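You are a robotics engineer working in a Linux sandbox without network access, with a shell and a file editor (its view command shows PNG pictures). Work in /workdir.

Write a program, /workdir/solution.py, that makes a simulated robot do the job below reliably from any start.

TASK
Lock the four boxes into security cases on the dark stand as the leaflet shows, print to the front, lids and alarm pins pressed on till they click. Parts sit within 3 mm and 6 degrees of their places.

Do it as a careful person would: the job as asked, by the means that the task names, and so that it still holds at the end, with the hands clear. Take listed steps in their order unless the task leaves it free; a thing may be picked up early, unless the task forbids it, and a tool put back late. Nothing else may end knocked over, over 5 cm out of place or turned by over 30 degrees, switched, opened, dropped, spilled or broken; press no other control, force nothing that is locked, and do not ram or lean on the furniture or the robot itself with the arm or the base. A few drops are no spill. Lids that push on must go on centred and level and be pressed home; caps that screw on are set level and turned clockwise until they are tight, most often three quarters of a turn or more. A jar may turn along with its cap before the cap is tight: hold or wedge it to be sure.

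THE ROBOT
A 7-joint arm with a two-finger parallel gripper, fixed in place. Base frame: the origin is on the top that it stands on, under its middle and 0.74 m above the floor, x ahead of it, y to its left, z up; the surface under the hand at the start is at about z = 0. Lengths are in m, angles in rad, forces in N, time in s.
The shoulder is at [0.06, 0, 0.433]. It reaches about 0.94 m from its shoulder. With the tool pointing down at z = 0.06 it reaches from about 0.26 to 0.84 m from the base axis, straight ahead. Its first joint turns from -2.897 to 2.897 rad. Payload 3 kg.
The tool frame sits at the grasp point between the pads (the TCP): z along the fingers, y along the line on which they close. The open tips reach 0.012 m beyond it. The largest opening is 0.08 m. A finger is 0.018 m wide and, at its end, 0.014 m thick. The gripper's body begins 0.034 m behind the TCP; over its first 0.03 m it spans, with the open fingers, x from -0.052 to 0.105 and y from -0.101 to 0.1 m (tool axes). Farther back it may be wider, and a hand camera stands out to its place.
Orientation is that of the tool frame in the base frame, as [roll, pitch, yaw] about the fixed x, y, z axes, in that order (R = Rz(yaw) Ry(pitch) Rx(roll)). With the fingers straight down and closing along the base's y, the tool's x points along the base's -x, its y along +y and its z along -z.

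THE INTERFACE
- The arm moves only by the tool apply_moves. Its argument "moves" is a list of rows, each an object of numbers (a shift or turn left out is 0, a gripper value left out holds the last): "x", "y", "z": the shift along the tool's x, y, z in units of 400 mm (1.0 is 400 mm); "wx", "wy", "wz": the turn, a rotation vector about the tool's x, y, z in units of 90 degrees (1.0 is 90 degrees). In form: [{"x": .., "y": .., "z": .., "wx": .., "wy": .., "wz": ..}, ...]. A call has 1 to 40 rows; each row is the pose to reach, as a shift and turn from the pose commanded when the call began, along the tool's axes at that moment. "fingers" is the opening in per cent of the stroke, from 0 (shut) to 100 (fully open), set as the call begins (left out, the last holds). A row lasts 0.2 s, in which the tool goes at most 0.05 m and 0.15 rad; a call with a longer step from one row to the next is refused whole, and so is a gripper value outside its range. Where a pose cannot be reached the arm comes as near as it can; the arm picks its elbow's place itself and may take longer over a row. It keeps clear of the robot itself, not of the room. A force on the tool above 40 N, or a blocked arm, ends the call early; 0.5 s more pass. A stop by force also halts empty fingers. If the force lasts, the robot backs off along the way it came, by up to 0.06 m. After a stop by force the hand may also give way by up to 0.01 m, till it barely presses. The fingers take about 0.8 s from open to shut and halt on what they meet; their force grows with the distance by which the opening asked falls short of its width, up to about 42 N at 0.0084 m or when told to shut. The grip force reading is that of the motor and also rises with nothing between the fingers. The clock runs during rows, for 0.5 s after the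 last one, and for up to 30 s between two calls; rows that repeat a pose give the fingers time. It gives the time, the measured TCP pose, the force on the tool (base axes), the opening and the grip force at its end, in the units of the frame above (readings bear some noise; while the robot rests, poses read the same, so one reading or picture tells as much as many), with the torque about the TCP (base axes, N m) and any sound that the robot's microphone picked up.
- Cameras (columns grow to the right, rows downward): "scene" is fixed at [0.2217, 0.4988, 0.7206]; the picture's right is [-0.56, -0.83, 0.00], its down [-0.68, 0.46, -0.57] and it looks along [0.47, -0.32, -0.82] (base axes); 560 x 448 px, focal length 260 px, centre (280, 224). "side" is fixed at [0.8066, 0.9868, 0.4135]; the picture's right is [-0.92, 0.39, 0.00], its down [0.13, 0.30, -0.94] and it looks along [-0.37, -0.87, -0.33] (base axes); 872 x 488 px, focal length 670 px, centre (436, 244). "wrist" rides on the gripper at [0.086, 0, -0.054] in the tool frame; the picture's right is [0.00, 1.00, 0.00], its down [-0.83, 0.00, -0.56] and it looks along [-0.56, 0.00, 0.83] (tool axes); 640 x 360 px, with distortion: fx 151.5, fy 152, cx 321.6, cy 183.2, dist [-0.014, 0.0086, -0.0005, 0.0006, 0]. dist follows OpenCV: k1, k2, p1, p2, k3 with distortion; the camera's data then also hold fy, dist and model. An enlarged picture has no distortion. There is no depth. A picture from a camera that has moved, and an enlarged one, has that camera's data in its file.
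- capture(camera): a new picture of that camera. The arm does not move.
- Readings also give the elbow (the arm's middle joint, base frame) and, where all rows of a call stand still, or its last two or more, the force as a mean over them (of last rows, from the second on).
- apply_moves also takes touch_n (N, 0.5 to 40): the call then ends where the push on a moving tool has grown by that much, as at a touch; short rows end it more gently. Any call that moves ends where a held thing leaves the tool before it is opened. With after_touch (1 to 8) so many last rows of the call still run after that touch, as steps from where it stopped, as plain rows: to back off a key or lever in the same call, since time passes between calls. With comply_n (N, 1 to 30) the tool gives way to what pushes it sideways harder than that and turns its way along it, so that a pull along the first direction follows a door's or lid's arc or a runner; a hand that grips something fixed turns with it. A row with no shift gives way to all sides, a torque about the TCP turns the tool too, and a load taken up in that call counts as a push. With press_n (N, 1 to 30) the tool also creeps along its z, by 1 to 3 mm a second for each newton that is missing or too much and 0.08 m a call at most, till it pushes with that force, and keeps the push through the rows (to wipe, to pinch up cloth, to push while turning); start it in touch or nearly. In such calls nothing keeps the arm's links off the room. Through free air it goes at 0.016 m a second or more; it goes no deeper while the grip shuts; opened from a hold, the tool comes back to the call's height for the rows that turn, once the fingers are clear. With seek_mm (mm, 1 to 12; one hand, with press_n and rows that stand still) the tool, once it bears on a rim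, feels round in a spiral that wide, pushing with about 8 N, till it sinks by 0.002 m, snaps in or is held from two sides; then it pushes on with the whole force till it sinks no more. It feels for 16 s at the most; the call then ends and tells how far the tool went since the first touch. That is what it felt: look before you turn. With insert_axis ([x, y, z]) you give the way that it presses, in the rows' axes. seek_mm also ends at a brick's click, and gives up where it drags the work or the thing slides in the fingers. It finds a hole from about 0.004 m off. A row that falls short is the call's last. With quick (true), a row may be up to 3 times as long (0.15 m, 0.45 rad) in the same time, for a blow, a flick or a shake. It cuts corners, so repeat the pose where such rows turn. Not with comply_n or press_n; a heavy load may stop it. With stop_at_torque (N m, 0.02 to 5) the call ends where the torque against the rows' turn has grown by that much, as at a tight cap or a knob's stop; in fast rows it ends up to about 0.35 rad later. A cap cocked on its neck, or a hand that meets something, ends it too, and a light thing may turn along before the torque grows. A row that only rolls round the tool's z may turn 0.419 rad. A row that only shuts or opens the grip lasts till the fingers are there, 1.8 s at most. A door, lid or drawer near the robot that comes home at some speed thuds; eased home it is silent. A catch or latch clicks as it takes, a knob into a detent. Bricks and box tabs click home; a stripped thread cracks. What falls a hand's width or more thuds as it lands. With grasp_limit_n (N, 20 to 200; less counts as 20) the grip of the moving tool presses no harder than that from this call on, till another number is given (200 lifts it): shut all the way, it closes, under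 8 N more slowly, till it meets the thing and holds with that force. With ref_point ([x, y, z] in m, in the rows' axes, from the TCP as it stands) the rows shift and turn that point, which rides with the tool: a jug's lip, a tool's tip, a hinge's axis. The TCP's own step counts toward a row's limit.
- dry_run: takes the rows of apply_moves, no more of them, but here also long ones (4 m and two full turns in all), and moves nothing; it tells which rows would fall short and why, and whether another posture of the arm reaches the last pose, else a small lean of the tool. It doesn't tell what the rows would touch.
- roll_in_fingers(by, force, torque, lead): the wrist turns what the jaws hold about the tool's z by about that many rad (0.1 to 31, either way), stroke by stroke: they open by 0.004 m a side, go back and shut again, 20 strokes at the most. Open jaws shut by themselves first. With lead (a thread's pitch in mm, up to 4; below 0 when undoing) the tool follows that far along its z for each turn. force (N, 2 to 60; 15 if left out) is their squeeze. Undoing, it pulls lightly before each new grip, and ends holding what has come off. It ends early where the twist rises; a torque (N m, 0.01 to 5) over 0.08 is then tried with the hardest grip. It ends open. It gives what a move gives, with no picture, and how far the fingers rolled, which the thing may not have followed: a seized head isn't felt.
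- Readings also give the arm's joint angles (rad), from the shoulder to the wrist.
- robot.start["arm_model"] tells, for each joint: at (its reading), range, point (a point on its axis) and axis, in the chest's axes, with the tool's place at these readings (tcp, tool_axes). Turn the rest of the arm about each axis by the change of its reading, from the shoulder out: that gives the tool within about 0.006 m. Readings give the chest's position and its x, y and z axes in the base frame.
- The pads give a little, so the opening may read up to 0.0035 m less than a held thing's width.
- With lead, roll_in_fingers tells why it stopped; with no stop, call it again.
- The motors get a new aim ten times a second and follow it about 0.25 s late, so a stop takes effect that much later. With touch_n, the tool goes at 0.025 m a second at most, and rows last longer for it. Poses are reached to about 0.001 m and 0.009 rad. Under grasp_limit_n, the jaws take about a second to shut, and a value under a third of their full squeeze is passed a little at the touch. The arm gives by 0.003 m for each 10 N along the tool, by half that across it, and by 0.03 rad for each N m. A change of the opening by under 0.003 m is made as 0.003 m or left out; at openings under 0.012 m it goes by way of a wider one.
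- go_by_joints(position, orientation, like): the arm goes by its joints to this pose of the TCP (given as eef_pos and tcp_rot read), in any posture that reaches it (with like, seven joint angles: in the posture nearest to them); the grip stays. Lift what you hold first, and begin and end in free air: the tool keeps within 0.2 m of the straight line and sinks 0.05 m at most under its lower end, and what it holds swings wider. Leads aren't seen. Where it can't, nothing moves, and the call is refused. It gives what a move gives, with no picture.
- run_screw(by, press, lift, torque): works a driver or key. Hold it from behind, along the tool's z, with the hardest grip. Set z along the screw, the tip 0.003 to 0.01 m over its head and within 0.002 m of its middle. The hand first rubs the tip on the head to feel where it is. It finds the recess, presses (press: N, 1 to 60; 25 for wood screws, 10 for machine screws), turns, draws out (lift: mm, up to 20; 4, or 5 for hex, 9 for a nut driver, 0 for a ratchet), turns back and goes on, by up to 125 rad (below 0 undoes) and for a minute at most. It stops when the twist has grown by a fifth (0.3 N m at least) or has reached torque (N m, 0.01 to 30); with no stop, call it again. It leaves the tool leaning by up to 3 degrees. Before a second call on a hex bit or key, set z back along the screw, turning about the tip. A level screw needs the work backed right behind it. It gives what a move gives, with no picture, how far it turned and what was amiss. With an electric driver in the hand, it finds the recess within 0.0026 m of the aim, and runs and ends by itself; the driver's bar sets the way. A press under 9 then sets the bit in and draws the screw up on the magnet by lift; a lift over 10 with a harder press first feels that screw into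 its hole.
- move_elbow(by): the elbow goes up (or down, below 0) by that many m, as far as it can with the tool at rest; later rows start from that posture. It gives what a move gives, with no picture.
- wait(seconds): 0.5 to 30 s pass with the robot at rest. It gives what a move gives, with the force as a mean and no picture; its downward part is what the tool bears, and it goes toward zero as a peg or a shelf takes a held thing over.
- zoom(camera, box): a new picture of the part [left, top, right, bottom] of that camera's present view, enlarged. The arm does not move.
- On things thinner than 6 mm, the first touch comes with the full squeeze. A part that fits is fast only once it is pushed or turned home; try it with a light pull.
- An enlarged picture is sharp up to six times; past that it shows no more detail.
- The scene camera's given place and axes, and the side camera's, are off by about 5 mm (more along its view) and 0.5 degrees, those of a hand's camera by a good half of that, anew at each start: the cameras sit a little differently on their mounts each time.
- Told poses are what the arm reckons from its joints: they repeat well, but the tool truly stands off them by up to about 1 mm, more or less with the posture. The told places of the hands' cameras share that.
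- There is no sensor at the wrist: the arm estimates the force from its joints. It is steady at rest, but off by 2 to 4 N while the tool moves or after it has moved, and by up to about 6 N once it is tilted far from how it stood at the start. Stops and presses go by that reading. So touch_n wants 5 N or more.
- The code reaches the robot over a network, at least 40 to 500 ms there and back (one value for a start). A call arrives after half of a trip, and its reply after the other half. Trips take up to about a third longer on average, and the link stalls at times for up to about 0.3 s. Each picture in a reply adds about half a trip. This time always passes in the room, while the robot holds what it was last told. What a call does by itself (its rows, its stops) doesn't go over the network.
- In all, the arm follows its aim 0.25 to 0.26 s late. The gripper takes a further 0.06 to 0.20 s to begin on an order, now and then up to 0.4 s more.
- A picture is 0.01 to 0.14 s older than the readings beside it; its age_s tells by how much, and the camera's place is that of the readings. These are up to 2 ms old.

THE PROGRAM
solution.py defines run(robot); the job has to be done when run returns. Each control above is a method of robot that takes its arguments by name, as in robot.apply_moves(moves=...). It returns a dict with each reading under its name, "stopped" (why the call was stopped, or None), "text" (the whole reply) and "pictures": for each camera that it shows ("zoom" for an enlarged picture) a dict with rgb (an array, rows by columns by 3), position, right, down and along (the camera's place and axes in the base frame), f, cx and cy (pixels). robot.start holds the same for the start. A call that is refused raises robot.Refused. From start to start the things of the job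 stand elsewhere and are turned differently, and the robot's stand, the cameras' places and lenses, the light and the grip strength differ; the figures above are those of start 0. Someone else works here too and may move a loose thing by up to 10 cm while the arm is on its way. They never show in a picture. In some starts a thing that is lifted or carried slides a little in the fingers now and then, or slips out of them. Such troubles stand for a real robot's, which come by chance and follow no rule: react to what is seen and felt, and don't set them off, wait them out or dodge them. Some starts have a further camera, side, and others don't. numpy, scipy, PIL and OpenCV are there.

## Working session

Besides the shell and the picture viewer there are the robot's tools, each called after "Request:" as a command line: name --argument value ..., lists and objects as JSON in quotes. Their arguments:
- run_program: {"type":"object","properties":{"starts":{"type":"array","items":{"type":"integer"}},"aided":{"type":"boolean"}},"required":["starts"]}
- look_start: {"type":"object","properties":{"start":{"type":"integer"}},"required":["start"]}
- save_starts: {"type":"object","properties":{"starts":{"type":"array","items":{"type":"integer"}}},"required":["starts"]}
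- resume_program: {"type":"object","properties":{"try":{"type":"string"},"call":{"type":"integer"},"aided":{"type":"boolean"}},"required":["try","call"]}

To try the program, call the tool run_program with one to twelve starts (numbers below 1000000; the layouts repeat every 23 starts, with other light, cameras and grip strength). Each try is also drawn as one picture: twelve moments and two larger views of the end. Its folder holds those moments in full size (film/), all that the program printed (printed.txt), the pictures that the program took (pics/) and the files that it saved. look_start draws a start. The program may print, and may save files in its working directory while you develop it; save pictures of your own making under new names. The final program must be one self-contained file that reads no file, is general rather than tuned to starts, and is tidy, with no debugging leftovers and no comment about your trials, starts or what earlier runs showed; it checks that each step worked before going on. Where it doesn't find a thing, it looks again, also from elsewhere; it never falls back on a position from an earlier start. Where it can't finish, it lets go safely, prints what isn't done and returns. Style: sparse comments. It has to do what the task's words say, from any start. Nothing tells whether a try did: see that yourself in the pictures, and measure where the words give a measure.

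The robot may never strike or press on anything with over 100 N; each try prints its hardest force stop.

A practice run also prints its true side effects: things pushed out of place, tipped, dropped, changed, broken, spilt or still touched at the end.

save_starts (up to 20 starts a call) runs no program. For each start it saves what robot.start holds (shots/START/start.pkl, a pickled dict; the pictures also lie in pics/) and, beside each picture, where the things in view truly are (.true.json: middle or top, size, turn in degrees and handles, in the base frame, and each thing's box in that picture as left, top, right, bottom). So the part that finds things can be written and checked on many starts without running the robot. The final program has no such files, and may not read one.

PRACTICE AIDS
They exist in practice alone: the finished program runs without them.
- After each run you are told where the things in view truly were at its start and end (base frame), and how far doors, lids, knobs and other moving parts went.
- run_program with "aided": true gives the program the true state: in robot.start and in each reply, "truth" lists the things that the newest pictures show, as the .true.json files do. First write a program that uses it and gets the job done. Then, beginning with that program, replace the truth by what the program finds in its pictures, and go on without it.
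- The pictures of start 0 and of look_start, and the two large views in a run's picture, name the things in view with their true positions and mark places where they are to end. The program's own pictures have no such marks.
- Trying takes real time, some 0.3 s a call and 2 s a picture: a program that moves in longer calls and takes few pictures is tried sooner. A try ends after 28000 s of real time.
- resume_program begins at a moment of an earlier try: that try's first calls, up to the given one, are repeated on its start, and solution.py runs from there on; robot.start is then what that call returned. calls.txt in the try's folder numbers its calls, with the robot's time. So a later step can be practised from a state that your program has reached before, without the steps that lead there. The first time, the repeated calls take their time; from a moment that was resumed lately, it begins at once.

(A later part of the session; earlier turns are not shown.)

```bash
cd /workdir && cat src/p6_hunt.py src/p7_motion.py
```

```text
# ---------------------------------------------------------------- finding a part that lies anyhow

CELL, BINS = .004, 12
FLIPS = np.array([np.diag(d) for d in ((1, 1, 1, 1), (-1, -1, 1, 1), (1, -1, -1, 1), (-1, 1, -1, 1))])


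def directions(n):
    """Unit vectors in all directions, n to an eighth of a turn."""
    ticks = np.array(list(itertools.product(range(-n, n + 1), repeat=3)))
    return unit(np.tan(ticks[np.abs(ticks).max(1) == n] * np.pi / 4 / n))


def upright(up):
    """The least turn that makes this direction point up."""
    return frame(turn=np.arccos(np.clip(up[2], -1, 1)) * unit(np.cross(up + 1e-9 * X, Z)))


def silhouette(view, blocks):
    mask = np.zeros(view.rgb.shape[:2], np.uint8)
    for corners in place(inv(view.T), blocks.corners()).reshape(-1, 8, 3):
        if corners[:, 2].min() > .005:
            cv2.fillConvexPoly(mask, cv2.convexHull(view.pixels(corners).astype(np.int32)), 1)
    return mask


class Clues:
    """What a view shows of a kind of part, leaving out what the known things account for."""

    def __init__(self, view, kind, known):
        self.view, self.hiders = view, Blocks.join([view.hand, MOUNT] + [t.kind.solids.at(t.T) for t in known])
        lines = np.zeros(view.rgb.shape[:2], np.uint8)
        for thing in known:
            s = Sighting(view, thing.kind, thing.T, self.hiders)
            for u, along in zip(*s.trace(thing.T)):
                cv2.line(lines, np.rint(u - 3 * along).astype(int), np.rint(u + 3 * along).astype(int), 1, 3)
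        self.fresh = 1 - lines.astype(np.float32)
        hue, self.vivid, _ = cv2.split(cv2.cvtColor(cv2.GaussianBlur(view.rgb.astype(np.float32), (0, 0), .8), cv2.COLOR_RGB2HSV))
        if kind.hue is not None:
            twins = silhouette(view, Blocks.join([t.kind.solids.at(t.T) for t in known if t.kind is kind]))
            self.tint = (np.abs((hue - kind.hue[0] + 180) % 360 - 180) < 24) * ((self.vivid - kind.hue[1]) / .17).clip(0, 1) * (1 - .6 * twins)

    def support(self, kind, T):
        """The length of edge, and of colour, that speaks for a pose less that against it; and the length in view."""
        s = Sighting(self.view, kind, T, self.hiders)
        if not s.share:
            return np.zeros(2)
        uv, along = s.trace(T)
        weight = s.step * (.3 + .7 * read(self.fresh, uv)[:, 0])
        merit = weight @ (dot(read(self.view.field, uv), doubled(along)) - .3)
        if kind.hue is not None:
            core = silhouette(self.view, Blocks(kind.hull.T[:1], kind.hull.half[:1] * .7).at(T))
            merit += weight.sum() * min((self.tint * core).sum() / max(core.sum(), 1) - .45, 0)
        return np.array([merit, weight.sum()])

    def contrast(self, kind, T):
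        """How much more of the part's colour lies just inside its outline than just outside."""
        mask, bare = silhouette(self.view, kind.solids.at(T)), silhouette(self.view, self.view.hand) == 0
        depths = [cv2.distanceTransform(side, cv2.DIST_L2, 3) for side in (mask, 1 - mask)]
        inside, outside = (self.tint[bare & (depth > 1.5) & (depth < 7)] for depth in depths)
        return (inside.sum() - outside.sum()) / max(len(inside), len(outside), 1)

    def print_match(self, kind, T):
        """How well the pale patches on a box's front and back agree with its print."""
        half, view, total = kind.hull.half[0], self.view, 0
        for side in (1, -1):
            x, z = np.meshgrid(*[np.arange(.003 - h, h - .002, .002) for h in half[::2]])
            points = np.stack([x, side * half[1] + 0 * x, z + half[2]], -1).reshape(-1, 3)
            facing = side * unit(place(inv(T), view.T[:3, 3]) - points.mean(0))[1]
            points = points[view.holds(view.project(T, points)) & ~self.hiders.hide(view.T[:3, 3], place(T, points))]
            if facing > .15 and len(points) > 40:
                inked, vivid = kind.patches.distances(points).min(1) < 0, read(self.vivid, view.project(T, points))[:, 0]
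                if 0 < inked.mean() < 1:
                    total -= facing * len(points) / x.size * np.corrcoef(inked, vivid)[0, 1]
        return total

    def volume(self, cells, ways, tinted):
        """For each way that an edge may run, and last for the colour: how well each cell is borne out, in per cent."""
        view, eye = self.view, self.view.T[:3, 3]
        local = place(inv(view.T), cells).astype(np.float32)
        uv = view.pixels(local)
        seen = view.holds(uv) & (local[..., 2] > .03)
        hiders = self.hiders.near(np.linspace(eye, cells.mean((0, 1, 2)), 8), .25)
        hidden = [hiders.hide(eye, level.reshape(-1, 3), .003).reshape(level.shape[:2]) for level in cells[::2, ::2, ::2]]
        seen &= ~np.repeat(hidden, 2, 0).repeat(2, 1).repeat(2, 2)
        u, v = np.moveaxis(np.where(seen[..., None], uv + .5, 0).astype(int), -1, 0)
        size = 2 * int(.7 * CELL * view.f / np.median(local[..., 2]) + .5) + 1
        disc, angles = cv2.getStructuringElement(cv2.MORPH_ELLIPSE, (size, size)), np.arange(BINS) * np.pi / BINS
        maps = [cv2.dilate((view.field @ d).clip(0) ** 4 * (.35 + .65 * self.fresh), disc)
                for d in doubled(np.c_[np.cos(angles), np.sin(angles)]).astype(np.float32)]
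        found, slope = (100 * np.dstack(maps)).astype(np.int8)[v, u], local[..., :2] / local[..., 2:]
        layers = []
        for way in (ways @ view.T[:3, :3]).astype(np.float32):
            angle = np.arctan2(way[1] - slope[..., 1] * way[2], way[0] - slope[..., 0] * way[2])
            layers.append(np.take_along_axis(found, np.rint(angle * BINS / np.pi).astype(int)[..., None] % BINS, -1)[..., 0])
        return np.where(seen, layers + [(100 * self.tint[v, u] if tinted else 0 * u).astype(np.int8)], np.int8(25))


def rough_poses(clues, kind, centre, radius, ceiling):
    """Poses of a part, its foot under the ceiling and its middle within the radius, that the views bear out best."""
    corners, ways = kind.hull.corners(), directions(2)[:49]
    middle = (corners.min(0) + corners.max(0)) / 2
    rim = int(np.linalg.norm(corners - middle, axis=1).max() / CELL) + 2
    n, levels = 2 * (int(radius / CELL) + rim), int(ceiling / CELL) + 1
    k = np.meshgrid(np.arange(levels + 2 * rim + levels % 2), np.arange(n) - n // 2, np.arange(n) - n // 2, indexing='ij')
    cells = np.stack(k[::-1], -1) * CELL + centre * (1, 1, 0)
    volume = sum((c.volume(cells, ways, kind.hue is not None) for c in clues), np.int16([-40 * len(clues)]))
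    volume = volume.reshape(len(ways) + 1, -1) // len(clues)
    inner = np.minimum(*(np.minimum(a, -a) for a in k[1:]))[:levels].ravel() > rim - n // 2
    first, last = np.flatnonzero(inner)[[0, -1]]
    barred, found = np.where(inner, 0, -9999).astype(np.int16)[first:last], []
    body = place(kind.hull.T[0], kind.hull.half[0] * .5 * directions(1)[np.abs(directions(1)).min(1) > .5] * 3 ** .5).repeat(2, 0)
    ups = directions(4)
    for up in ups[(ups[:, :2].min(1) >= 0) & (ups[:, 1] * (kind is PIN) == 0) | (kind.hue is None)]:
        eye = middle + .3 * up + 1e-6 * X
        points, along = (np.concatenate(a) for a in zip(*[dots(e[None], .002) for e in outline(kind, eye)]))
        keep = np.flatnonzero(~kind.solids.hide(eye, points) & (np.abs(along @ up) < .9))
        keep = keep[np.unique(np.c_[points[keep] // .007, np.abs(along[keep]).argmax(1)], axis=0, return_index=True)[1]]
        points, along = np.concatenate([points[keep], body[:99 * (kind.hue is not None)]]), along[keep]
        for yaw in np.arange(36) * np.pi / 18:
            T = frame(turn=yaw * Z) @ upright(up)
            T[:3, 3] = np.r_[-place(T, middle)[:2], -place(T, corners)[:, 2].min()]
            offsets = np.rint(place(T, points) / CELL).astype(int) @ (1, n, n * n)
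            layers = np.r_[np.abs(along @ T[:3, :3].T @ ways.T).argmax(1), [-1] * (len(points) - len(along))].astype(int)
            total = barred.copy()
            for layer, offset in zip(layers, offsets):
                total += volume[layer, first + offset:last + offset]
            found.append((total.max() / len(points) ** .5, frame(cells.reshape(-1, 3)[first + total.argmax()]) @ T))
    return [T for _, T in sorted(found, key=lambda f: -f[0])]


def refine(clues, kind, T):
    """The pose near T that fits all views best."""
    centre, sigma = kind.hull.T[0], np.array([.004] * 3 + [.1, .1, .001 if kind is PIN else .1])
    wide = max(6, np.mean([.006 * c.view.f / apart(c.view.T, T @ centre)[0] for c in clues]))
    for reach in ((wide, .65 * wide), (.45 * wide, 2, 1.5)):
        sightings = [s for c in clues if (s := Sighting(c.view, kind, T, c.hiders)).share]
        if sightings:
            def poses(x):
                return [T @ centre @ frame(x[:3], x[3:]) @ inv(centre)] * len(sightings)

            T = poses(adjust(sightings, poses, sigma, np.zeros(6), reach))[0]
    return T


def hunt(clues, kind, solids, centre, radius, ceiling, guesses):
    """The likeliest pose of a part that rests on the solids, and its score from 0 to 1."""
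    def judged(T):
        T = refine(clues, kind, T)
        merit, length = sum(c.support(kind, T) for c in clues)
        gap = kind.hull.at(T).gap(solids)
        return merit * np.interp(gap, (-.011, -.004, .003, .009), (0, 1, 1, .6)), T, .3 + merit / max(length, .04 * len(clues))

    starts, middle = [], kind.hull.T[0]
    for T in rough_poses(clues, kind, centre, radius, ceiling)[:600]:
        gaps = [apart(T @ middle, S @ middle) for S in starts]
        if len(starts) < 30 and all(d > .007 or a > .3 for d, a in gaps) and sum(d < .025 for d, _ in gaps) < 10:
            starts.append(T)
    found = sorted(map(judged, starts + guesses), key=lambda f: -f[0])
    changes = np.concatenate([FLIPS[1:], frame(np.r_[np.eye(3), -np.eye(3)] * .0035), frame(turn=np.r_[np.eye(3), -np.eye(3)] * .15)])
    for _ in range(2):
        found = sorted(found + [judged(T) for T in found[0][1] @ middle @ changes @ inv(middle)], key=lambda f: -f[0])
    return found[0][1:]


def right_way_up(clues, kind, T):
    """Of the poses in which a box has the same outline, the one that its print shows; and whether that is plain."""
    middle = kind.hull.T[0]
    poses = T @ middle @ FLIPS @ inv(middle)
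    matches = np.array([sum(c.print_match(kind, P) for c in clues) for P in poses])
    second, best = np.sort(matches)[-2:]
    return poses[matches.argmax()], best > max(1.6 * second, second + .3, .4)


# ---------------------------------------------------------------- moving the arm

def between(A, B, fractions):
    fractions = np.asarray(fractions)[:, None]
    T = frame(turn=fractions * turn_of(B @ inv(A))) @ A
    T[:, :3, 3] = A[:3, 3] + fractions * (B - A)[:3, 3]
    return T


def eased(A, B, pace=.035):
    """A straight run of poses that starts and ends gently."""
    distance, angle = apart(A, B)
    t = np.linspace(0, 1, int(1.5 * max(distance / pace, angle / .12)) + 3)[1:]
    return list(between(A, B, t * t * (3 - 2 * t)))


def steady(A, B, pace):
    return list(between(A, B, np.linspace(0, 1, int(apart(A, B)[0] / pace) + 2)[1:]))


class Space:
    """The postures that keep the arm, and the body that it carries, a margin off the room and off the robot."""

    def __init__(self, room, body, margin):
        self.room, self.body, self.margin = room, body, margin

    def clear(self, q0, q1):
        q = np.linspace(q0, q1, int(np.abs(q1 - q0).max() / .04) + 1)
        T = forward(q)[0]
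        to_room, to_self = arm_gaps(q, self.room)
        to_trunk = self.body.distances(place(inv(T), TRUNK[:, :3])) - TRUNK[:, 3:]
        return (min(to_room.min(), to_self.min(), to_trunk.min()) > self.margin / 2 and T[:, 2, 2].max() < .3
                and self.body.at(T).gap(self.room.near(T[:, :3, 3], .22)).min() > self.margin)

    def column(self, T, q, least):
        """The clear postures straight above T, each with its rise and the tool's height."""
        found = []
        for rise in np.r_[np.arange(0, least, .02), least + np.arange(0, .24, .015)]:
            q = track(raised(T, rise), q)
            if q is None or rise and min(arm_gaps(q, self.room)) < .004:
                break
            if rise >= least and self.clear(q, q):
                found.append((rise, T[2, 3] + rise, q))
        return found

    def route(self, starts, goals):
        """How far to rise in one column, and the postures to swing through to the other; none if no way is found."""
        def cost(pair):
            (rise, start, _), (drop, goal, _) = pair
            return max(start, goal) + .3 * (rise + drop) + .02 * (rise > 0)

        if not (starts and goals):
            return 0, []
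        for (rise, _, q0), (_, _, q1) in sorted(itertools.product(starts, goals), key=cost):
            if self.clear(q0, q1):
                return rise, [q1]
        trees = [[[q] for *_, q in column[:7:2]] for column in (starts, goals)]
        middle, chance = (starts[0][2] + goals[0][2]) / 2, np.random.default_rng(0)
        for k, spread in enumerate(np.linspace(.15, 1, 1200)):
            via = (middle + spread * chance.normal(size=7)).clip(LIMITS[:, 0] + .1, LIMITS[:, 1] - .1)
            if not self.clear(via, via):
                continue
            nearest = [min(tree, key=lambda path: np.linalg.norm(path[-1] - via)) for tree in trees]
            joins = [self.clear(path[-1], via) for path in nearest]
            if all(joins):
                way = self.shortened(nearest[0] + [via] + nearest[1][::-1])
                return next(rise for rise, _, q in starts if q is way[0]), way[1:]
            if any(joins) and k > 300:
                side = joins.index(True)
                trees[side].append(nearest[side] + [via])
        return 0, []

    def shortened(self, way):
        skip = next(k for k in range(len(way) - 1, 0, -1) if k == 1 or self.clear(way[0], way[k]))
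        return way[:1] + (self.shortened(way[skip:]) if skip < len(way) - 1 else way[skip:])


class Arm:
    """The robot's moves, in base-frame poses."""

    def __init__(self, robot):
        self.robot, self.clicks, self.least_width = robot, 0, -1
        self.note(robot.start)
        self.aim = self.T

    def note(self, reply, aim=None):
        self.T = frame(reply['eef_pos'], Rotation.from_euler('xyz', reply['tcp_rot']).as_rotvec())
        self.q, self.force = np.array(reply['joint angles']), np.array(reply['wrist_force'])
        self.width, self.stopped = reply['grip_width'], reply['stopped']
        self.aim = self.T if self.stopped else aim
        self.clicks += any(word in line for line in reply['text'].splitlines() if line.startswith('heard') for word in ('click', 'snap'))
        if self.width < self.least_width:
            raise Trouble('the part slipped out of the fingers')

    def follow(self, poses, opening=None, **options):
        """Runs through the poses; false if the arm was stopped."""
        if opening is not None:
            options['fingers'] = float(np.clip(100 * opening / STROKE, 0, 100))
        for k in range(0, len(poses), 40):
            part = poses[k:k + 40]
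            rows = [np.r_[D[:3, 3] / .4, turn_of(D) / (np.pi / 2)].tolist() for D in inv(self.aim) @ part]
            moves = [dict(zip(('x', 'y', 'z', 'wx', 'wy', 'wz'), row)) for row in rows]
            self.note(self.robot.apply_moves(moves=moves, **options), part[-1])
            if self.stopped:
                return False
        return True

    def glide(self, T, opening=None):
        """Goes straight to T through free air."""
        if not self.follow(eased(self.aim, T), opening) or apart(self.T, T)[0] > .004:
            self.aim = self.T
            raise Trouble('the arm fell short of its aim')

    def feel(self, T, pace, force):
        """Goes straight toward T; false if it met that force on the way."""
        return self.follow(steady(self.aim, T, pace), touch_n=force)

    def grip(self, opening):
        self.least_width = -1
        self.follow([self.aim], opening)

    def swing(self, q):
        """Goes to a posture along the straight line between the joint angles, in hops that hardly bow."""
        def flat(q0, q1):
            path = forward(np.linspace(q0, q1, 15))[0][:, :3, 3]
            bow = np.linalg.norm(path - np.linspace(path[0], path[-1], 15), axis=1).max()
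            return bow < .16 and path[:, 2].min() > min(path[0, 2], path[-1, 2]) - .035

        hops = next(h for h in (np.linspace(self.q, q, n) for n in itertools.count(2)) if all(map(flat, h, h[1:])))
        for q in hops[1:]:
            self.hop(q)

    def hop(self, q, splits=3):
        T = forward(q)[0]
        try:
            self.note(self.robot.go_by_joints(position=T[:3, 3].tolist(), like=q.tolist(),
                                              orientation=Rotation.from_matrix(T[:3, :3]).as_euler('xyz').tolist()), T)
        except self.robot.Refused:
            if splits:
                self.hop((self.q + q) / 2, splits - 1)
                self.hop(q, splits - 1)
            else:
                self.follow(list(forward(np.linspace(self.q, q, int(np.abs(q - self.q).sum() / .06) + 2))[0]))
        if self.stopped:
            raise Trouble('the arm was stopped on its way')

    def rise(self, height, way=Z):
        """Goes straight up by that much, or as far as the arm can."""
        q = self.q
        goals = [T for T in frame(np.linspace(0, height * way, 6)[1:]) @ self.aim if q is not None and (q := track(T, q)) is not None]
        if goals and not self.follow(eased(self.aim, goals[-1])):
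            raise Trouble('the arm was stopped on its way up')
        if apart(self.aim, self.T)[0] > .004:
            self.aim = self.T

    def travel(self, T, q, least, room, load=Blocks.of()):
        """Goes over everything in the room to a place at least so high above T, where the posture would be q."""
        body = Blocks.join([HAND, fingers(self.width), load])
        for margin in (.018, .018, .009, .009, .004):
            space = Space(room, body, margin)
            rise, stops = space.route(space.column(forward(self.q)[0], self.q, 0), space.column(T, q, least))
            if rise:
                self.rise(rise + .003)
            if stops and Space(room, body, .6 * margin).clear(self.q, stops[0]):
                for stop in stops:
                    self.swing(stop)
                return
        raise NoWay('no clear way for the arm')
```

```bash
cd /workdir && cat src/p8_scene.py
```

```text
# ---------------------------------------------------------------- what is where

# How far a thing may be from where it is thought to be: shifts and turns in its own axes, or the tool's.
STANDING = (.007, .007, .0008, .004, .004, .1)
LYING = (.004, .004, .002, .02, .02, .06)
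FIRM = (.0022, .0012, .0022, .004, .004, .004)
SLID = (.009, .0012, .009, .012, .03, .012)
SEATED = (.002, .002, .001, .004, .004, .03)
SNUG = (.002, .002, .0015, .015, .015, .03)
PLACED = (.003, .003, .008, .05, .05, .05)
RESTING = (.007, .007, .0015, .002, .002, .014)
ROUGH = (.012, .012, .004, .01, .01, .08)
LEAFLET_PLACE = np.array([.1, .1, 0])
FAINT, SEEN, SURE = .34, .5, .62


def square(centre, half, height=0):
    return np.array([(centre[0] + x, centre[1] + y, height) for x in (-half, 0, half) for y in (-half, 0, half)])


class Scene:
    """The things on the table and the cameras that see them."""

    def __init__(self, robot, arm):
        self.robot, self.arm, self.things, self.correction = robot, arm, [], np.eye(4)
        self.furniture = Blocks.join([TABLE, PLATE, CEILING])
        self.mount = inv(arm.T) @ View(robot.start['pictures']['wrist']).T

    def add(self, kind, T, seat=None):
        self.things.append(Thing(kind, T, seat))
        return self.things[-1]

    def shift(self, thing, T):
        change = T @ inv(thing.T)
        for other in self.family(thing):
            other.T = change @ other.T

    def lose(self, part):
        for thing in self.family(part):
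            thing.lost, thing.fitted, thing.seat = True, False, None

    def known(self, *without):
        return [t for t in self.things if t not in without and not t.lost]

    def room(self, *without):
        return Blocks.join([self.furniture] + [t.kind.hull.at(t.T) for t in self.known(*without)])

    def hiders(self, view, *without):
        return Blocks.join([view.hand] + [t.kind.solids.at(t.T) for t in self.known(*without)])

    def family(self, root):
        return [t for t in self.things if t.within(root)]

    def group(self, root):
        return Kind.group([(t.kind, inv(root.T) @ t.T) for t in self.family(root)])

    def corners(self, things):
        return np.concatenate([t.kind.hull.at(t.T).corners() for t in things])

    def fence(self, roots):
        """Puts the wall, with the brackets of its shelf, behind these things and behind the hand."""
        middle = frame(np.mean([t.T[:3, 3] for t in roots], 0), np.angle(sum(np.exp(1j * yaw_of(t.T)) for t in roots)) * Z)
        ahead = np.r_[[t.T[:3, 3] + .22 * middle[:3, 1] for t in roots], HAND.at(self.arm.T).corners()]
        self.wall = middle @ frame((place(inv(middle), ahead)[:, 1].max() + .03) * Y)
        self.furniture = Blocks.join([TABLE, PLATE, CEILING, WALLS.at(self.wall)])

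    def bench(self, step):
        """Points all over the part of the table that the job takes up."""
        return place(self.wall, np.array([(x, y, 0) for x in np.arange(-.5, .501, step) for y in np.arange(-.1, -.65, -step)]))

    def free_spots(self):
        """A few bare places on the table, in easy reach."""
        spots, standing = self.bench(.02), Blocks.join([MOUNT] + [t.kind.hull.at(t.T) for t in self.known()])
        space = np.min([standing.distances(spots + z * Z).min(1) for z in (.005, .06, .12, .2)], 0)
        cost = (2 * squeeze(space, .035, .13) + (np.linalg.norm(spots - SHOULDER * X, axis=1) / .15 - 3.1) ** 2
                + np.linalg.norm(spots - self.stand.T[:3, 3], axis=1))
        chosen = []
        while len(chosen) < 3 and np.isfinite(cost.min()):
            chosen.append(spots[cost.argmin()])
            cost[np.linalg.norm(spots - chosen[-1], axis=1) < .1] = np.inf
        return chosen

    def look(self, points, margin=.012):
        """An enlarged picture of these points from the hand camera."""
        arm, lens = self.arm, self.robot.start['pictures']['wrist']
        size = np.array(lens['rgb'].shape[1::-1])
        local = place(inv(arm.T @ self.mount), points.reshape(-1, 3))
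        depth = np.maximum(local[:, 2:], .02)
        uv = (lens['cx'], lens['cy']) + lens['f'] * local[:, :2] / depth
        low, high = (uv - lens['f'] * margin / depth).min(0).clip(0, size), (uv + lens['f'] * margin / depth).max(0).clip(0, size)
        half = np.maximum((high - low) / 2, size / 8)
        centre = ((low + high) / 2).clip(half, size - half)
        reply = self.robot.zoom(camera='wrist', box=np.r_[centre - half, centre + half].tolist())
        return View(reply['pictures']['zoom'], self.correction, Blocks.join([fingers(arm.width), HAND_FRONT]).at(arm.T))

    def look_at(self, thing):
        return self.look(self.corners([thing]))

    def go_and_see(self, points, room, earlier=(), facing=0 * Z):
        """Takes the hand camera to where it sees these points from near by, and from another side than the earlier views."""
        options, middle, hiders = [], (points.min(0) + points.max(0)) / 2, self.room()
        for yaw, tilt, distance in itertools.product(np.arange(12) * np.pi / 6, np.arange(-.9, .6, .24), (.16, .22, .3, .4, .5, .6)):
            T = frame(turn=yaw * Z) @ frame(turn=(np.pi + tilt) * Y)
            T[:3, 3] = middle - place(T @ self.mount, distance * unit(Z - .2 * Y))
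            camera = T @ self.mount
            local, side = place(inv(camera), points), unit(camera[:3, 3] - middle)
            slope = local[:, :2] / np.maximum(local[:, 2:], 1e-3)
            missed = (np.abs(slope[:, 0]) > 1.5) | (slope[:, 1] < -1.1) | (slope[:, 1] > .35) | hiders.hide(camera[:3, 3], points + .003 * Z)
            repeated = sum(6 * max(side @ unit(v.T[:3, 3] - middle) - .8, 0) + .4 * max(1.6 - apart(v.T, camera)[1], 0) for v in earlier)
            options.append((T, 6 * missed.mean() + 2 * distance - side[2] - 2 * abs(side @ facing) + repeated))
        T, cost = map(np.array, zip(*options))
        extra, q = best_posture(T[:, None], room)
        cost += .5 * extra + squeeze(Blocks.join([HAND, fingers(STROKE)]).at(T).gap(room), .025, .04)
        cost += .08 * np.nan_to_num(np.abs(q[:, 0] - self.arm.q)).max(1)
        for k in cost.argsort()[:min(np.isfinite(cost).sum(), 3)]:
            with contextlib.suppress(NoWay):
                return self.arm.travel(T[k], q[k, 0], 0, room)
        raise NoWay('no place to look from')

    def accept(self, thing, T, score):
        """Takes a fit over if it is good enough; the more it surprises, the better it has to be."""
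        corners = thing.kind.hull.corners()
        moved = np.linalg.norm(place(T, corners) - place(thing.T, corners), axis=1).mean()
        if good := score > np.interp(moved, (.0025, .008), (FAINT, SEEN)):
            self.shift(thing, T)
        return good

    def find(self, view, thing, spread=STANDING):
        """Brings a thing's pose up to date if the view shows it about where it was."""
        pivot = thing.T
        if thing.T[2, 2] < .995:
            spread, pivot = LYING, frame(thing.middle())
        elif thing.kind is PIN:
            spread = (*spread[:5], 1e-3)
        hiders = self.hiders(view, thing).near(np.linspace(view.T[:3, 3], thing.T[:3, 3], 6), .16)
        return self.accept(thing, *locate(view, thing.kind, thing.T, spread, hiders, pivot))

    def find_held(self, view, part, trust):
        """The same for the part in the fingers: it counts as unmoved unless another pose fits better by the trust."""
        kind, tool, expected = part.kind, self.arm.T, part.T
        clues = Clues(view, kind, self.known(part))
        hiders = clues.hiders.near(np.linspace(view.T[:3, 3], expected[:3, 3], 6), .16)
        leans = tool @ frame(turn=np.outer(np.arange(-.25, .26, .05), Y)) @ inv(tool) @ expected
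        fits = [locate(view, kind, expected, FIRM, hiders, tool)] + [locate(view, kind, T, SLID, hiders, tool) for T in leans]
        merits = [score - .3 * apart(T, expected)[1] + (2 * clues.contrast(kind, T) if kind.patches else 0) for T, score in fits]
        T, score = fits[np.argmax(merits + trust * np.eye(len(fits))[0])]
        if kind.patches:
            # A box's distance shows poorly, but what slides in the fingers goes down rather than sideways.
            pad = place(inv(expected) @ tool, .004 * Z)
            ray, shift = unit(place(T, pad) - view.T[:3, 3]), place(T, pad) - place(expected, pad)
            T = frame(ray * np.clip(-shift[:2] @ ray[:2] / (ray[:2] @ ray[:2] + .04), -.0045, .002)) @ T
        return self.accept(part, T, score)

    def align(self, views, root):
        """The same for a thing and all that sits in it, taken as one piece."""
        group, family = self.group(root), self.family(root)
        T, score = max((locate(v, group, root.T, RESTING, self.hiders(v, *family)) for v in views), key=lambda f: f[1])
        if score > SEEN and len(views) > 1:
            sightings = [s for v in views if (s := Sighting(v, group, T, self.hiders(v, *family))).share]
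            x = adjust(sightings, lambda x: [T @ frame(x[:3], x[3:])] * len(sightings), np.array(RESTING) / 2, np.zeros(6))
            T = T @ frame(x[:3], x[3:])
        return self.accept(root, T, score)

    def calibrate(self, views):
        """Finds how the hand camera sits on its mount, from the fingers and from views of the level stand."""
        marks, tool, nothing, far = finger_marks(self.arm.width), self.arm.T, Blocks.of(), views[-1]
        near = self.look(place(tool, marks.edges))
        pads = locate(near, marks, tool, (.008, .008, .008, .001, .001, .001), nothing)[0]
        first = inv(near.T) @ tool @ inv(pads) @ near.T
        seen = locate(far, STAND, self.stand.T, (.016, .016, .012, .02, .02, .06), self.hiders(far, self.stand))[0]
        level = far.T @ first @ inv(far.T) @ seen
        level = frame(level[:3, 3] * (1, 1, 0), yaw_of(level) * Z)
        sightings = [Sighting(near, marks, pads, nothing)] + [Sighting(v, STAND, seen, self.hiders(v, self.stand)) for v in views]
        if not all(s.share for s in sightings):
            return False

        def poses(x):
            undo, stand = inv(frame(x[:3], x[3:6])), level @ frame(x[6:9], x[9:12])
            placed = [tool, *frame(x[12:].reshape(-1, 3)) @ stand]
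            return [s.view.T @ undo @ inv(s.view.T) @ T for s, T in zip(sightings, placed)]

        sigma = np.array([.004] * 3 + [.007] * 3 + [.005, .005, .0007, .0007, .0007, .02] + [.0004] * 3 * len(views))
        x = adjust(sightings, poses, sigma, np.r_[first[:3, 3], 0 * sigma[3:]], (9, 7, 5, 3, 2, 1.5, 1.5))
        if min(s.score(T) for s, T in zip(sightings, poses(x))) < SEEN:
            return False
        change = frame(x[:3], x[3:6])
        self.correction, self.stand.T = self.correction @ change, level @ frame(x[6:9], x[9:12])
        for view in views:
            view.T = view.T @ change
        return True

    def seek(self, root, views, centre, radius, swing=np.pi):
        """Searches the views for a thing together with what sits in it; gives how well it was seen."""
        if root.kind is LEAFLET:
            front = self.trays['lid tray'].T
            centre, radius, yaws = place(front, LEAFLET_PLACE), .13, yaw_of(front) + np.arange(-.3, .31, .06)
        else:
            yaws = yaw_of(root.T) + np.arange(-swing, swing, .087)
        group, best = self.group(root), (root.T, 0)
        for view in views:
            for T in search(view, group, centre * (1, 1, 0), radius, yaws):
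                T, score = locate(view, group, T, ROUGH, view.hand)
                best = max(best, (T, score * min(2 * Sighting(view, group, T, view.hand).share, 1) ** .5), key=lambda b: b[1])
        if best[1] > SEEN:
            self.shift(root, frame(best[0][:3, 3] * (1, 1, 0), yaw_of(best[0]) * Z))
        return best[1]

    def survey(self):
        """Finds the stand, the trays with their parts and the leaflet, and calibrates the hand camera."""
        arm, layer = self.arm, TABLE.at(frame(.27 * Z))
        self.stand, self.leaflet, self.trays = self.add(STAND, np.eye(4)), self.add(LEAFLET, np.eye(4)), {}
        for kind in TRAYS:
            self.trays[kind.name] = tray = self.add(kind, np.eye(4))
            for part, spot in kind.parts:
                self.add(part, frame(spot), tray)
        arm.rise(max(.32 - arm.T[2, 3], .001))
        missing = roots = [self.stand, *self.trays.values()]
        views = [View(p) for p in self.robot.start['pictures'].values()]
        spots = np.array([(x, y, 0) for x in np.arange(-.3, .9, .05) for y in np.arange(-.9, .91, .05)])
        spots = spots[(np.linalg.norm(spots, axis=1) < .9) & (MOUNT.distances(spots).min(1) > .08)]
        centre, radius = .3 * X, .72
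        while missing := [t for t in missing if self.seek(t, views, centre, radius) < SURE]:
            if found := [t for t in roots if t not in missing]:
                self.fence(found)
            spots = spots[[all(np.linalg.norm(spot - t.T[:3, 3]) > .17 for t in found) for spot in spots]]
            if not len(spots):
                raise Trouble('not found: ' + ', '.join(t.kind.name for t in missing))
            centre, radius = spots[np.linalg.norm(spots - (found[0].T if found else arm.T)[:3, 3], axis=1).argmin()], .4
            spots, views = spots[np.linalg.norm(spots - centre, axis=1) > .17], []
            with contextlib.suppress(NoWay):
                self.go_and_see(square(centre, .22), Blocks.join([self.furniture, layer]))
                views = [self.look(square(centre, .22), .1)]
        self.fence(roots)
        aloft = Blocks.join([self.furniture, layer])
        tried, good, self.leaflet.T = [], [], self.trays['lid tray'].T @ frame(LEAFLET_PLACE)
        while len(good) < 2 and len(tried) < 5:
            self.go_and_see(self.corners(self.known(self.leaflet) if good else [self.stand]), aloft, tried)
            tried.append(self.look(self.corners([self.stand]), .05))
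            if self.seek(self.stand, tried[-1:], self.stand.T[:3, 3], .12) > SEEN and self.calibrate(good + tried[-1:]):
                good.append(tried[-1])
        if not good:
            raise Trouble('the stand is not seen well')
        self.review(aloft, tried[-1:])

    def review(self, room, views=()):
        """Looks at everything again, from other sides if need be; parts that are not in their places count as lost."""
        views, todo = list(views), self.known()
        for attempt in range(3):
            if attempt or not views:
                self.go_and_see(self.corners([t for t in todo if t.kind is not LEAFLET] or todo), room, views)
            for root in [t for t in self.known() if t.seat is None and any(u.within(t) for u in todo)]:
                family = self.family(root)
                view = self.look(self.corners(family), .1 if root.kind is LEAFLET else .03)
                if root in todo and not root.kind.zones:
                    if self.seek(root, [view], root.T[:3, 3], .03, .2) < SURE:
                        wide = self.look(self.corners(family), .13)
                        if self.seek(root, [wide], root.T[:3, 3], .13, .8) < SEEN:
                            continue
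                        view = self.look(self.corners(family), .03)
                    todo.remove(root)
                todo = [t for t in todo if not (t in family and (t.fitted or self.find(view, t)))]
            views.append(view)
            if not todo:
                break
        for thing in todo:
            if thing.kind.zones and not thing.fitted:
                self.lose(thing)

    def height(self, centre, reach):
        corners = self.corners(self.known(self.leaflet))
        return corners[np.linalg.norm((corners - centre)[:, :2], axis=1) < reach, 2].max(initial=0)

    def go_aloft(self):
        """Lifts the hand; gives the room with a layer over the table for things whose places are in doubt."""
        arm, hand = self.arm, Blocks.join([HAND, fingers(self.arm.width)])
        layer = max(self.height(0, 2) + .025, .135)
        arm.rise(max(layer + .03 - hand.at(arm.T).corners()[:, 2].min(), .002))
        return Blocks.join([self.room(), TABLE.at(frame(min(layer, hand.at(arm.T).corners()[:, 2].min() - .02) * Z))])

    def track_down(self, part):
        """Searches for a lost part round the place where it last was, and then farther out."""
        last, found = part.middle() * (1, 1, 0), []
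        around = sorted(self.bench(.25), key=lambda c: np.linalg.norm(c - last))
        for centre in [last] + [c for c in around if MOUNT.distances(c).min() > .02][:8]:
            with contextlib.suppress(NoWay):
                found += self.search_round(part, centre, self.go_aloft())
            if any(score > .55 for _, score in found):
                break
        T, score = max(found, key=lambda f: f[1], default=(None, 0))
        if score < .4:
            return False
        part.T, part.lost, part.stray = T, False, True
        return True

    def search_round(self, part, centre, room, radius=.19):
        """Poses, with their scores, in which a lost part seems to lie: low down first, then on top of things."""
        kind, views, found = part.kind, [], []
        for _ in range(3):
            self.go_and_see(square(centre, .11, .02), room, views)
            views.append(self.look(square(centre, .14, .02), .04))
        for root in [self.stand, *self.trays.values()]:
            if np.linalg.norm(root.T[:3, 3] - centre) < radius + .13:
                self.align(views, root)
        clues, top = [Clues(v, kind, self.known()) for v in views], self.height(centre, radius)
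        solids = Blocks.join([TABLE, MOUNT] + [t.kind.solids.at(t.T) for t in self.known()])
        for ceiling in (.045, top + .008)[:1 + int(top > .04)]:
            T, score = hunt(clues, kind, solids, centre, radius, ceiling, [])
            if score > .4:
                found.append(self.confirm(kind, T, room, solids))
                if found[-1][1] > .55:
                    break
        return found

    def confirm(self, kind, T, room, solids):
        """Looks at a likely pose from close by; at a box from more sides, till its print is plain."""
        views, plain = [], True
        while len(views) < 2 or not plain and len(views) < 5:
            points = kind.hull.at(T).corners()
            self.go_and_see(points, room, views, T[:3, 1] * bool(kind.patches and views))
            views.append(self.look(points, .03))
            if len(views) > 1:
                clues = [Clues(v, kind, self.known()) for v in views]
                T, score = hunt(clues, kind, solids, points.mean(0), .05, max(points[:, 2].min(), 0) + .015, [T])
                if kind.patches and score > .4:
                    T, plain = right_way_up(clues, kind, T)
        return T, score
```

```bash
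cd /workdir && cat src/p9_job.py
```

```text
# ---------------------------------------------------------------- the job

HOVER, LIFT, PATIENCE = .04, .07, 12
ORDER = (CASES['wide'], CASES['tall'], BOXES['tall'], BOXES['wide'], LIDS['wide'], LIDS['tall'], PIN)
NUDGES = ((0, 0), (.0015, 0), (-.0015, 0), (.003, 0), (-.003, 0), (0, .0012), (0, -.0012))


class Step:
    """Where a part is to go: its pose in its seat (or on the table), and how deep it goes in.

    A final step is one that the leaflet shows; the others only set a part down for a while.
    """

    def __init__(self, kind, seat, spot, depth=0, final=False):
        self.kind, self.seat, self.spot, self.depth, self.final = kind, seat, spot, depth, final
        self.press = final and kind in (PIN, *LIDS.values())
        # The fingers do not fit into a case, so a box slides the last of its way.
        self.slide = .0225 if final and kind in BOXES.values() else 0
        self.entry = depth - self.slide

    def home(self):
        return self.seat.T @ self.spot if self.seat else self.spot

    def release(self):
        return raised(self.home(), self.slide)

    def guides(self, part):
        """Whether the part has gone in far enough to fall into place."""
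        D = inv(self.home()) @ part.T
        return self.final and np.linalg.norm(D[:2, 3]) < .004 and D[2, 3] < self.depth - .004

    def holds(self, part):
        """Whether the part is in this place, or lacks only the last push."""
        D = inv(self.home()) @ part.T
        return (np.linalg.norm(D[:2, 3]) < .004 and abs(D[2, 3]) < (self.depth + .002 if self.press else .005 if self.slide else .0035)
                and np.arccos(min(D[2, 2], 1)) < (.14 if self.press else .06) and (self.kind is PIN or abs(yaw_of(D)) < .1))


class Plan:
    """The cheapest grip for taking a part to a step, given the ratings of all grips at both ends."""

    def __init__(self, part, step, grips, take, put):
        total = grips.cost + take[0] + put[0] + .1 * np.fmax(np.abs(take[2] - put[2]).max(1) - 1.5, 0)
        total += sum(np.abs(grips.T - T)[:, :3, :3].max((1, 2)) < .2 for T in part.bad_grips)
        g = total.argmin()
        self.choice = grips.T[g]
        self.part, self.step, self.cost, self.width, self.opening = part, step, total[g], grips.width[g], grips.opening[g]
        self.grip, self.q_take, self.q_put = inv(part.T) @ take[1][g], take[2][g], put[2][g]
        self.tightness = put[0][g] if np.isfinite(self.cost) else -1
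        self.spin = inv(step.release()) @ put[1][g] @ inv(self.grip)


class Planner:
    """Decides which part goes where next, and by which grip."""

    def __init__(self, scene):
        self.scene, self.grips = scene, {kind: Grips.holding(kind) for kind in ORDER}

    def loose(self, kind):
        return [t for t in self.scene.known() if t.kind is kind and not t.fitted and t.troubles < PATIENCE]

    def steps(self, kind):
        """The places for the parts of a kind, as far as the steps before them are done."""
        def fitted(wanted):
            return [t for t in self.scene.things if t.kind is wanted and t.fitted]

        if kind is PIN:
            return [Step(kind, lid, frame((a + HOLE_OUT, 0, CAP)), SHANK, True) for size, (a, _, _) in HALVES.items() for lid in fitted(LIDS[size])]
        size = kind.name.split()[0]
        if kind is CASES[size]:
            return [Step(kind, self.scene.stand, frame((x, ROWS[size], POCKET_FLOOR)), STAND_TOP - POCKET_FLOOR, True) for x in COLUMNS]
        if kind is BOXES[size]:
            return [Step(kind, case, frame(FLOOR * Z), HALVES[size][2] - FLOOR, True) for case in fitted(CASES[size])]
        return [Step(kind, box.seat, frame(HALVES[size][2] * Z), PLUG, True) for box in fitted(BOXES[size])]

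    def open_steps(self, kind):
        placed = [t.T for t in self.scene.things if t.kind is kind and t.fitted]
        return [s for s in self.steps(kind) if all(apart(T, s.home())[0] > .03 for T in placed)]

    def plans(self, parts, steps, most):
        grips, scene = self.grips[steps[0].kind], self.scene
        takes = [grips.rate(p.T, LIFT, scene.room(p), most) for p in parts]
        room = scene.room(*[p for p in parts if p.stray])
        puts = [grips.rate(s.release(), max(s.entry + .025, HOVER), room, most) for s in steps]
        return [[Plan(p, s, grips, take, put) for p, take in zip(parts, takes)] for s, put in zip(steps, puts)]

    def share_out(self, parts, steps):
        """Pairs parts with like steps, and gives the plan for the tightest place, which is best done first."""
        n = min(len(parts), len(steps))
        pairings = [list(zip(rows, columns)) for rows in itertools.combinations(range(len(steps)), n)
                    for columns in itertools.permutations(range(len(parts)), n)]
        for most in (.4, 1.4, np.inf):
            table = self.plans(parts, steps, most)
            best = min(([table[i][j] for i, j in pairs] for pairs in pairings), key=lambda plans: sum(min(p.cost, 100) ** 2 for p in plans))
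            if max(p.cost for p in best) < most + .4:
                break
        return max(best, key=lambda p: p.tightness)

    def choose(self, steps):
        """The next move toward these like steps. Parts that have strayed come first, by way of the table if need be."""
        kind, stand = steps[0].kind, self.scene.stand
        for part in (p for other in ORDER if other is not kind for p in self.loose(other) if p.stray):
            if Blocks.of((-.14, .14, -.085, .085, 0, .2)).at(stand.T).gap(part.kind.hull.at(part.T)) < 0:
                return self.regrasp(part)
        parts = self.loose(kind)
        if stray := next((p for p in parts if p.stray), None):
            plan = self.share_out([stray], steps)
            return plan if plan.cost < 2.5 else self.regrasp(stray, steps, plan)
        if kind is CASES['tall'] and (plan := self.make_way(steps)):
            return plan
        plan = self.share_out(parts, steps)
        return plan if np.isfinite(plan.cost) else self.regrasp(min(parts, key=lambda p: p.troubles), steps)

    def perches(self, part, up):
        """Places to set a part down with that side up: on the table, or a pin in its rack."""
        scene, kind, steps = self.scene, part.kind, []
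        if kind is PIN and up[2] > .5:
            tray = scene.trays['box tray']
            steps = [Step(PIN, tray, frame(spot), SHANK) for other, spot in tray.kind.parts if other is PIN]
            return [s for s in steps if all(apart(t.T, s.home())[0] > .02 for t in scene.known(part))]
        for spot, yaw in itertools.product(scene.free_spots(), np.arange(8) * np.pi / 4):
            T = frame(turn=(yaw + yaw_of(scene.stand.T)) * Z) @ upright(up)
            corners = kind.hull.at(T).corners()
            T[:3, 3] = spot - np.r_[(corners.min(0) + corners.max(0))[:2] / 2, corners[:, 2].min()]
            steps.append(Step(kind, None, T))
        standing = Blocks.join([MOUNT] + [t.kind.hull.at(t.T) for t in scene.known(part)])
        return [s for s in steps if kind.hull.at(s.home()).gap(standing) > .012]

    def regrasp(self, part, steps=(), direct=None):
        """A plan that sets a part down so that it is easier to take to these steps, unless the direct plan is as good."""
        kind, grips, room = part.kind, self.grips[part.kind], self.scene.room(part)
        take = grips.rate(part.T, LIFT, room, np.inf)
        options = [(direct.cost, direct)] if direct else []
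        for rank, up in enumerate(kind.rests):
            plans = [Plan(part, s, grips, take, grips.rate(s.home(), s.depth + HOVER, room, np.inf, take[0], 50)) for s in self.perches(part, up)]
            for plan in sorted((p for p in plans if np.isfinite(p.cost)), key=lambda p: p.cost)[:4]:
                later = Thing(kind, plan.step.home())
                later.stray = True
                onward = min((row[0].cost for row in self.imagine([part], [later], steps, 4)), default=0) if steps else 0
                options.append((.5 + plan.cost + min(onward, 6 + rank) + rank, plan))
            if any(cost < 3 + rank for cost, _ in options):
                break
        cost, plan = min(options, key=lambda o: o[0], default=(np.inf, None))
        if not np.isfinite(cost):
            part.troubles += 3
            raise Trouble(f'no grip on the {kind.name}')
        return plan

    def imagine(self, gone, come, steps, most):
        """The plans for the first thing that would come, were the others there too and some things gone."""
        things = self.scene.things
        self.scene.things = [t for t in things if t not in gone] + come
        table = self.plans(come[:1], steps, most)
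        self.scene.things = things
        return table

    def make_way(self, blockers):
        """Sets aside, on the emptied side of the case tray, the wide lids that the tall cases would leave no room to take."""
        scene, kind = self.scene, LIDS['wide']
        tray, cases = scene.trays['case tray'], [t for t in scene.things if t.kind is blockers[0].kind and not t.fitted]
        steps = [Step(kind, t, frame(HALVES['wide'][2] * Z), PLUG, True) for t in scene.things if t.kind is CASES['wide'] and t.fitted]
        spots = [Step(kind, tray, frame((x, -.035, .016 + PLUG), yaw * Z)) for x in (.1, .04, -.02, -.08) for yaw in (np.pi / 2, -np.pi / 2)]

        def later(lid, T, most):
            come = [Thing(kind, T)] + [Thing(b.kind, b.home()) for b in blockers]
            return max((row[0].cost for row in self.imagine([lid] + cases, come, steps, most)), default=0)

        for lid in self.loose(kind):
            if lid.seat is not tray and later(lid, lid.T, .8) > .8:
                free = [s for s in spots if kind.hull.at(s.home()).gap(scene.room(lid, tray)) > .005]
                for most in (.6, np.inf) if free else ():
                    for plan in sorted((row[0] for row in self.plans([lid], free, most)), key=lambda p: p.cost):
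                        if plan.cost < most and later(lid, plan.step.home(), most) < most:
                            return plan
                if lid.stray:
                    return self.regrasp(lid, steps)
        return None

    def way_down(self, plan, held, q):
        """A plan that sets down the part that is in the hand."""
        part, room = plan.part, self.scene.room(plan.part)
        grip = Grips(part.kind, [(inv(held), plan.width, 0)], .012)
        take = np.zeros(1), [part.T @ inv(held)], q[None]
        for up in part.kind.rests:
            plans = [Plan(part, s, grip, take, grip.rate(s.home(), s.depth + HOVER, room, np.inf)) for s in self.perches(part, up)]
            if plans and np.isfinite((best := min(plans, key=lambda p: p.cost)).cost):
                return best
        raise Trouble(f'no place to set the {part.kind.name} down')


class Job:
    def __init__(self, robot):
        self.arm = Arm(robot)
        self.scene = Scene(robot, self.arm)
        self.planner = Planner(self.scene)
        self.plan = self.held = None
        self.doubt, self.snags = False, 0

    def approach(self, part, grip, q, opening):
        """Takes the hand over a part and looks at it once more; gives the tool's pose at the part."""
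        arm, scene = self.arm, self.scene
        arm.travel(part.T @ grip, q, HOVER, scene.room())
        if apart(arm.T, part.T @ grip)[0] > HOVER + .05:
            arm.glide(raised(part.T @ grip, HOVER + .02), opening)
        if arm.width < opening - .003:
            arm.grip(opening)
        if not scene.find(scene.look_at(part), part):
            raise Trouble(f'the {part.kind.name} is not where it was')
        return part.T @ grip

    def pick(self, plan):
        arm, part = self.arm, plan.part
        tool = self.approach(part, plan.grip, plan.q_take, plan.opening)
        way = unit(Z - tool[2, 1] * tool[:3, 1])
        arm.glide(frame((.02 + .01 * part.stray) * way) @ tool, plan.opening)
        if abs(arm.width - plan.opening) > .003:
            arm.grip(plan.opening)
        if arm.feel(tool, .005, 9) or apart(arm.T, tool)[0] < .0025:
            arm.grip(0)
            if -.004 < arm.width - plan.width < .003:
                self.held, arm.least_width = inv(plan.grip), max(plan.width - .006, plan.width / 3)
                part.seat, self.snags = None, 0
                return
            arm.grip(plan.opening)
        arm.rise(.03, way)
        self.scene.lose(part)
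        raise Trouble(f'the fingers missed the {part.kind.name}')

    def sight_in(self, plan, trust):
        """Sees how the part lies in the fingers and where its seat is; gives the tool's pose that joins them."""
        arm, scene, part, step = self.arm, self.scene, plan.part, plan.step
        part.T = arm.T @ self.held
        view = scene.look(np.concatenate([place(part.T, part.kind.edges), place(step.home(), part.kind.edges)]), .02)
        if not scene.find_held(view, part, trust) and step.final:
            raise Trouble(f'the {part.kind.name} is not seen in the fingers')
        self.held = inv(arm.T) @ part.T
        if step.seat and not scene.align([view], step.seat.root()):
            raise Trouble(f'the {step.seat.kind.name} is not where it was')
        if step.seat and step.seat.kind.zones:
            scene.find(view, step.seat, SEATED)
        return step.release() @ plan.spin @ inv(self.held)

    def press(self, tool, clicks):
        """Pushes harder and harder, by aiming beyond the tool's pose at home, till one more click is heard."""
        arm = self.arm
        for beyond in (.005, .0075, .0105):
            if arm.clicks > clicks or not arm.follow(steady(arm.aim, raised(tool, -beyond), .003)):
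                break
        arm.follow(steady(arm.aim, raised(tool, .001), .005))

    def lower(self, tool, step):
        """Lowers the held part into its seat, short of the last push; false if it catches at the mouth."""
        arm, entry = self.arm, step.entry
        above, inside = raised(tool, entry + .004), raised(tool, entry - .004 if entry else -.002)
        arm.glide(raised(tool, entry + .016))
        free = arm.follow(steady(arm.aim, above, .005) + steady(above, inside, .002), touch_n=8)
        if free and entry > PLUG:
            free = arm.feel(raised(tool, .002 * step.press), .005, 16 if step.press else 10)
        # A part that is well in is not pulled back, for it could take its seat along.
        return free or not entry or entry - (arm.T - tool)[2, 3] > min(.45 * entry, .015)

    def put(self, plan):
        arm, scene, part, step = self.arm, self.scene, plan.part, plan.step
        entry, tool = step.entry, step.release() @ plan.spin @ inv(self.held)
        arm.travel(tool, plan.q_put, entry + .02, scene.room(part), part.kind.hull.at(self.held))
        if apart(arm.T, tool)[0] > entry + .045:
            arm.glide(raised(tool, entry + .025))
        clicks = arm.clicks
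        for along, across in NUDGES:
            tool = self.sight_in(plan, 0 if along or across else .05)
            tool[:3, 3] += along * unit(np.cross(tool[:3, 1], Z)) + across * tool[:3, 1]
            if self.lower(tool, step):
                break
            arm.glide(raised(tool, entry + .02))
        else:
            raise Trouble(f'the {part.kind.name} does not go in')
        if step.press and apart(arm.T, tool)[0] < .006:
            self.press(tool, clicks)
        arm.grip(plan.opening)
        part.T, part.seat, part.stray, self.held = step.home(), step.seat, step.home()[2, 2] < .9, None
        part.fitted = step.press and arm.clicks > clicks
        arm.rise(HOVER)
        if not (part.fitted or step.press and part.kind is PIN):
            self.check(part, step)

    def check(self, part, step):
        """Looks whether the part that was let go is in its place."""
        scene, view = self.scene, self.scene.look_at(part)
        if not (any(scene.find(view, part, spread) and step.holds(part) for spread in (SNUG, PLACED)) if step.final else scene.find(view, part)):
            scene.lose(part)
            raise Trouble(f'the {part.kind.name} did not end in its place')
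        if step.final and not step.press:
            part.T, part.fitted = step.home(), True

    def push_home(self, part, step):
        """Presses a lid or pin that lies in its place with the shut fingertips."""
        arm, pushes = self.arm, Grips.pressing(part.kind)
        part.T = step.home()
        rating = pushes.rate(part.T, HOVER, self.scene.room(part), np.inf)
        self.plan = plan = Plan(part, step, pushes, rating, rating)
        if not np.isfinite(plan.cost):
            raise Trouble(f'no room to press the {part.kind.name}')
        arm.grip(0)
        arm.travel(part.T @ plan.grip, plan.q_take, HOVER, self.scene.room())
        tool, clicks = part.T @ plan.grip, arm.clicks
        arm.glide(raised(tool, step.depth + .004))
        if arm.feel(raised(tool, .002), .003, 16) or apart(arm.T, tool)[0] < .005:
            self.press(tool, clicks)
        arm.rise(HOVER)
        if arm.clicks == clicks:
            raise Trouble(f'the {part.kind.name} does not click')

    def set_down(self):
        """Frees the hand: at a fit place if that works, else by letting go at the first touch below."""
        self.snags += 1
        if self.snags > 2:
            return self.let_go()
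        self.plan = self.planner.way_down(self.plan, self.held, self.arm.q)
        self.put(self.plan)

    def let_go(self):
        arm, part = self.arm, self.plan.part
        arm.feel(raised(arm.aim, -arm.aim[2, 3]), .005, 6)
        arm.grip(self.plan.opening)
        part.T, self.held = arm.T @ self.held, None
        self.scene.lose(part)

    def advance(self):
        """Does the next thing; false when nothing is left that can be done."""
        scene, planner = self.scene, self.planner
        if self.held is not None:
            self.set_down()
        elif lost := next((t for t in scene.things if t.lost and t.troubles < PATIENCE), None):
            if not scene.track_down(lost):
                lost.troubles += 4
                print(f'the {lost.kind.name} is not found')
        elif self.doubt:
            self.doubt = False
            scene.review(scene.go_aloft())
        elif steps := next((s for kind in ORDER if planner.loose(kind) and (s := planner.open_steps(kind))), None):
            for part, step in itertools.product(planner.loose(steps[0].kind), steps):
                if step.holds(part):
                    if step.press:
                        self.push_home(part, step)
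                    part.T, part.seat, part.fitted, part.stray = step.home(), step.seat, True, False
                    return True
            self.plan = planner.choose(steps)
            self.plan.part.troubles += not self.plan.step.final
            self.pick(self.plan)
            self.put(self.plan)
        else:
            return False
        return True

    def recover(self):
        """Takes stock after a step that did not work."""
        arm, least = self.arm, self.arm.least_width
        arm.least_width, self.doubt = -1, True
        arm.follow([arm.aim])
        slipped = self.held is not None and arm.width <= least
        if self.plan:
            self.plan.part.troubles += 1
            self.plan.part.bad_grips += [self.plan.choice] * (not slipped)
        if self.held is not None:
            self.plan.part.T, arm.least_width = arm.T @ self.held, -1 if slipped else least
        if slipped:
            part, step, self.held = self.plan.part, self.plan.step, None
            if step.guides(part):
                part.T, part.seat = step.home(), step.seat
            else:
                self.scene.lose(part)

    def work(self):
        self.scene.survey()
        for _ in range(150):
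            try:
                if not self.advance():
                    return
            except Trouble as trouble:
                print(trouble)
                self.recover()

    def stand_clear(self):
        """Lets go of anything still held, as low down as it can, and takes the hand up."""
        self.arm.least_width = -1
        if self.held is not None:
            self.let_go()
        self.arm.rise(.1)

    def undone(self):
        counts = {kind.name: (4 if kind is PIN else 2) - sum(t.kind is kind and t.fitted for t in self.scene.things) for kind in ORDER}
        return ', '.join(f'{count} x {name}' for name, count in counts.items() if count)


def run(robot):
    job = Job(robot)
    for stage in (job.work, job.stand_clear):
        try:
            stage()
        except (Trouble, robot.Refused) as trouble:
            print(trouble)
    print(f'Not in place: {job.undone()}.' if job.undone() else 'All four boxes are locked in their cases.')
```

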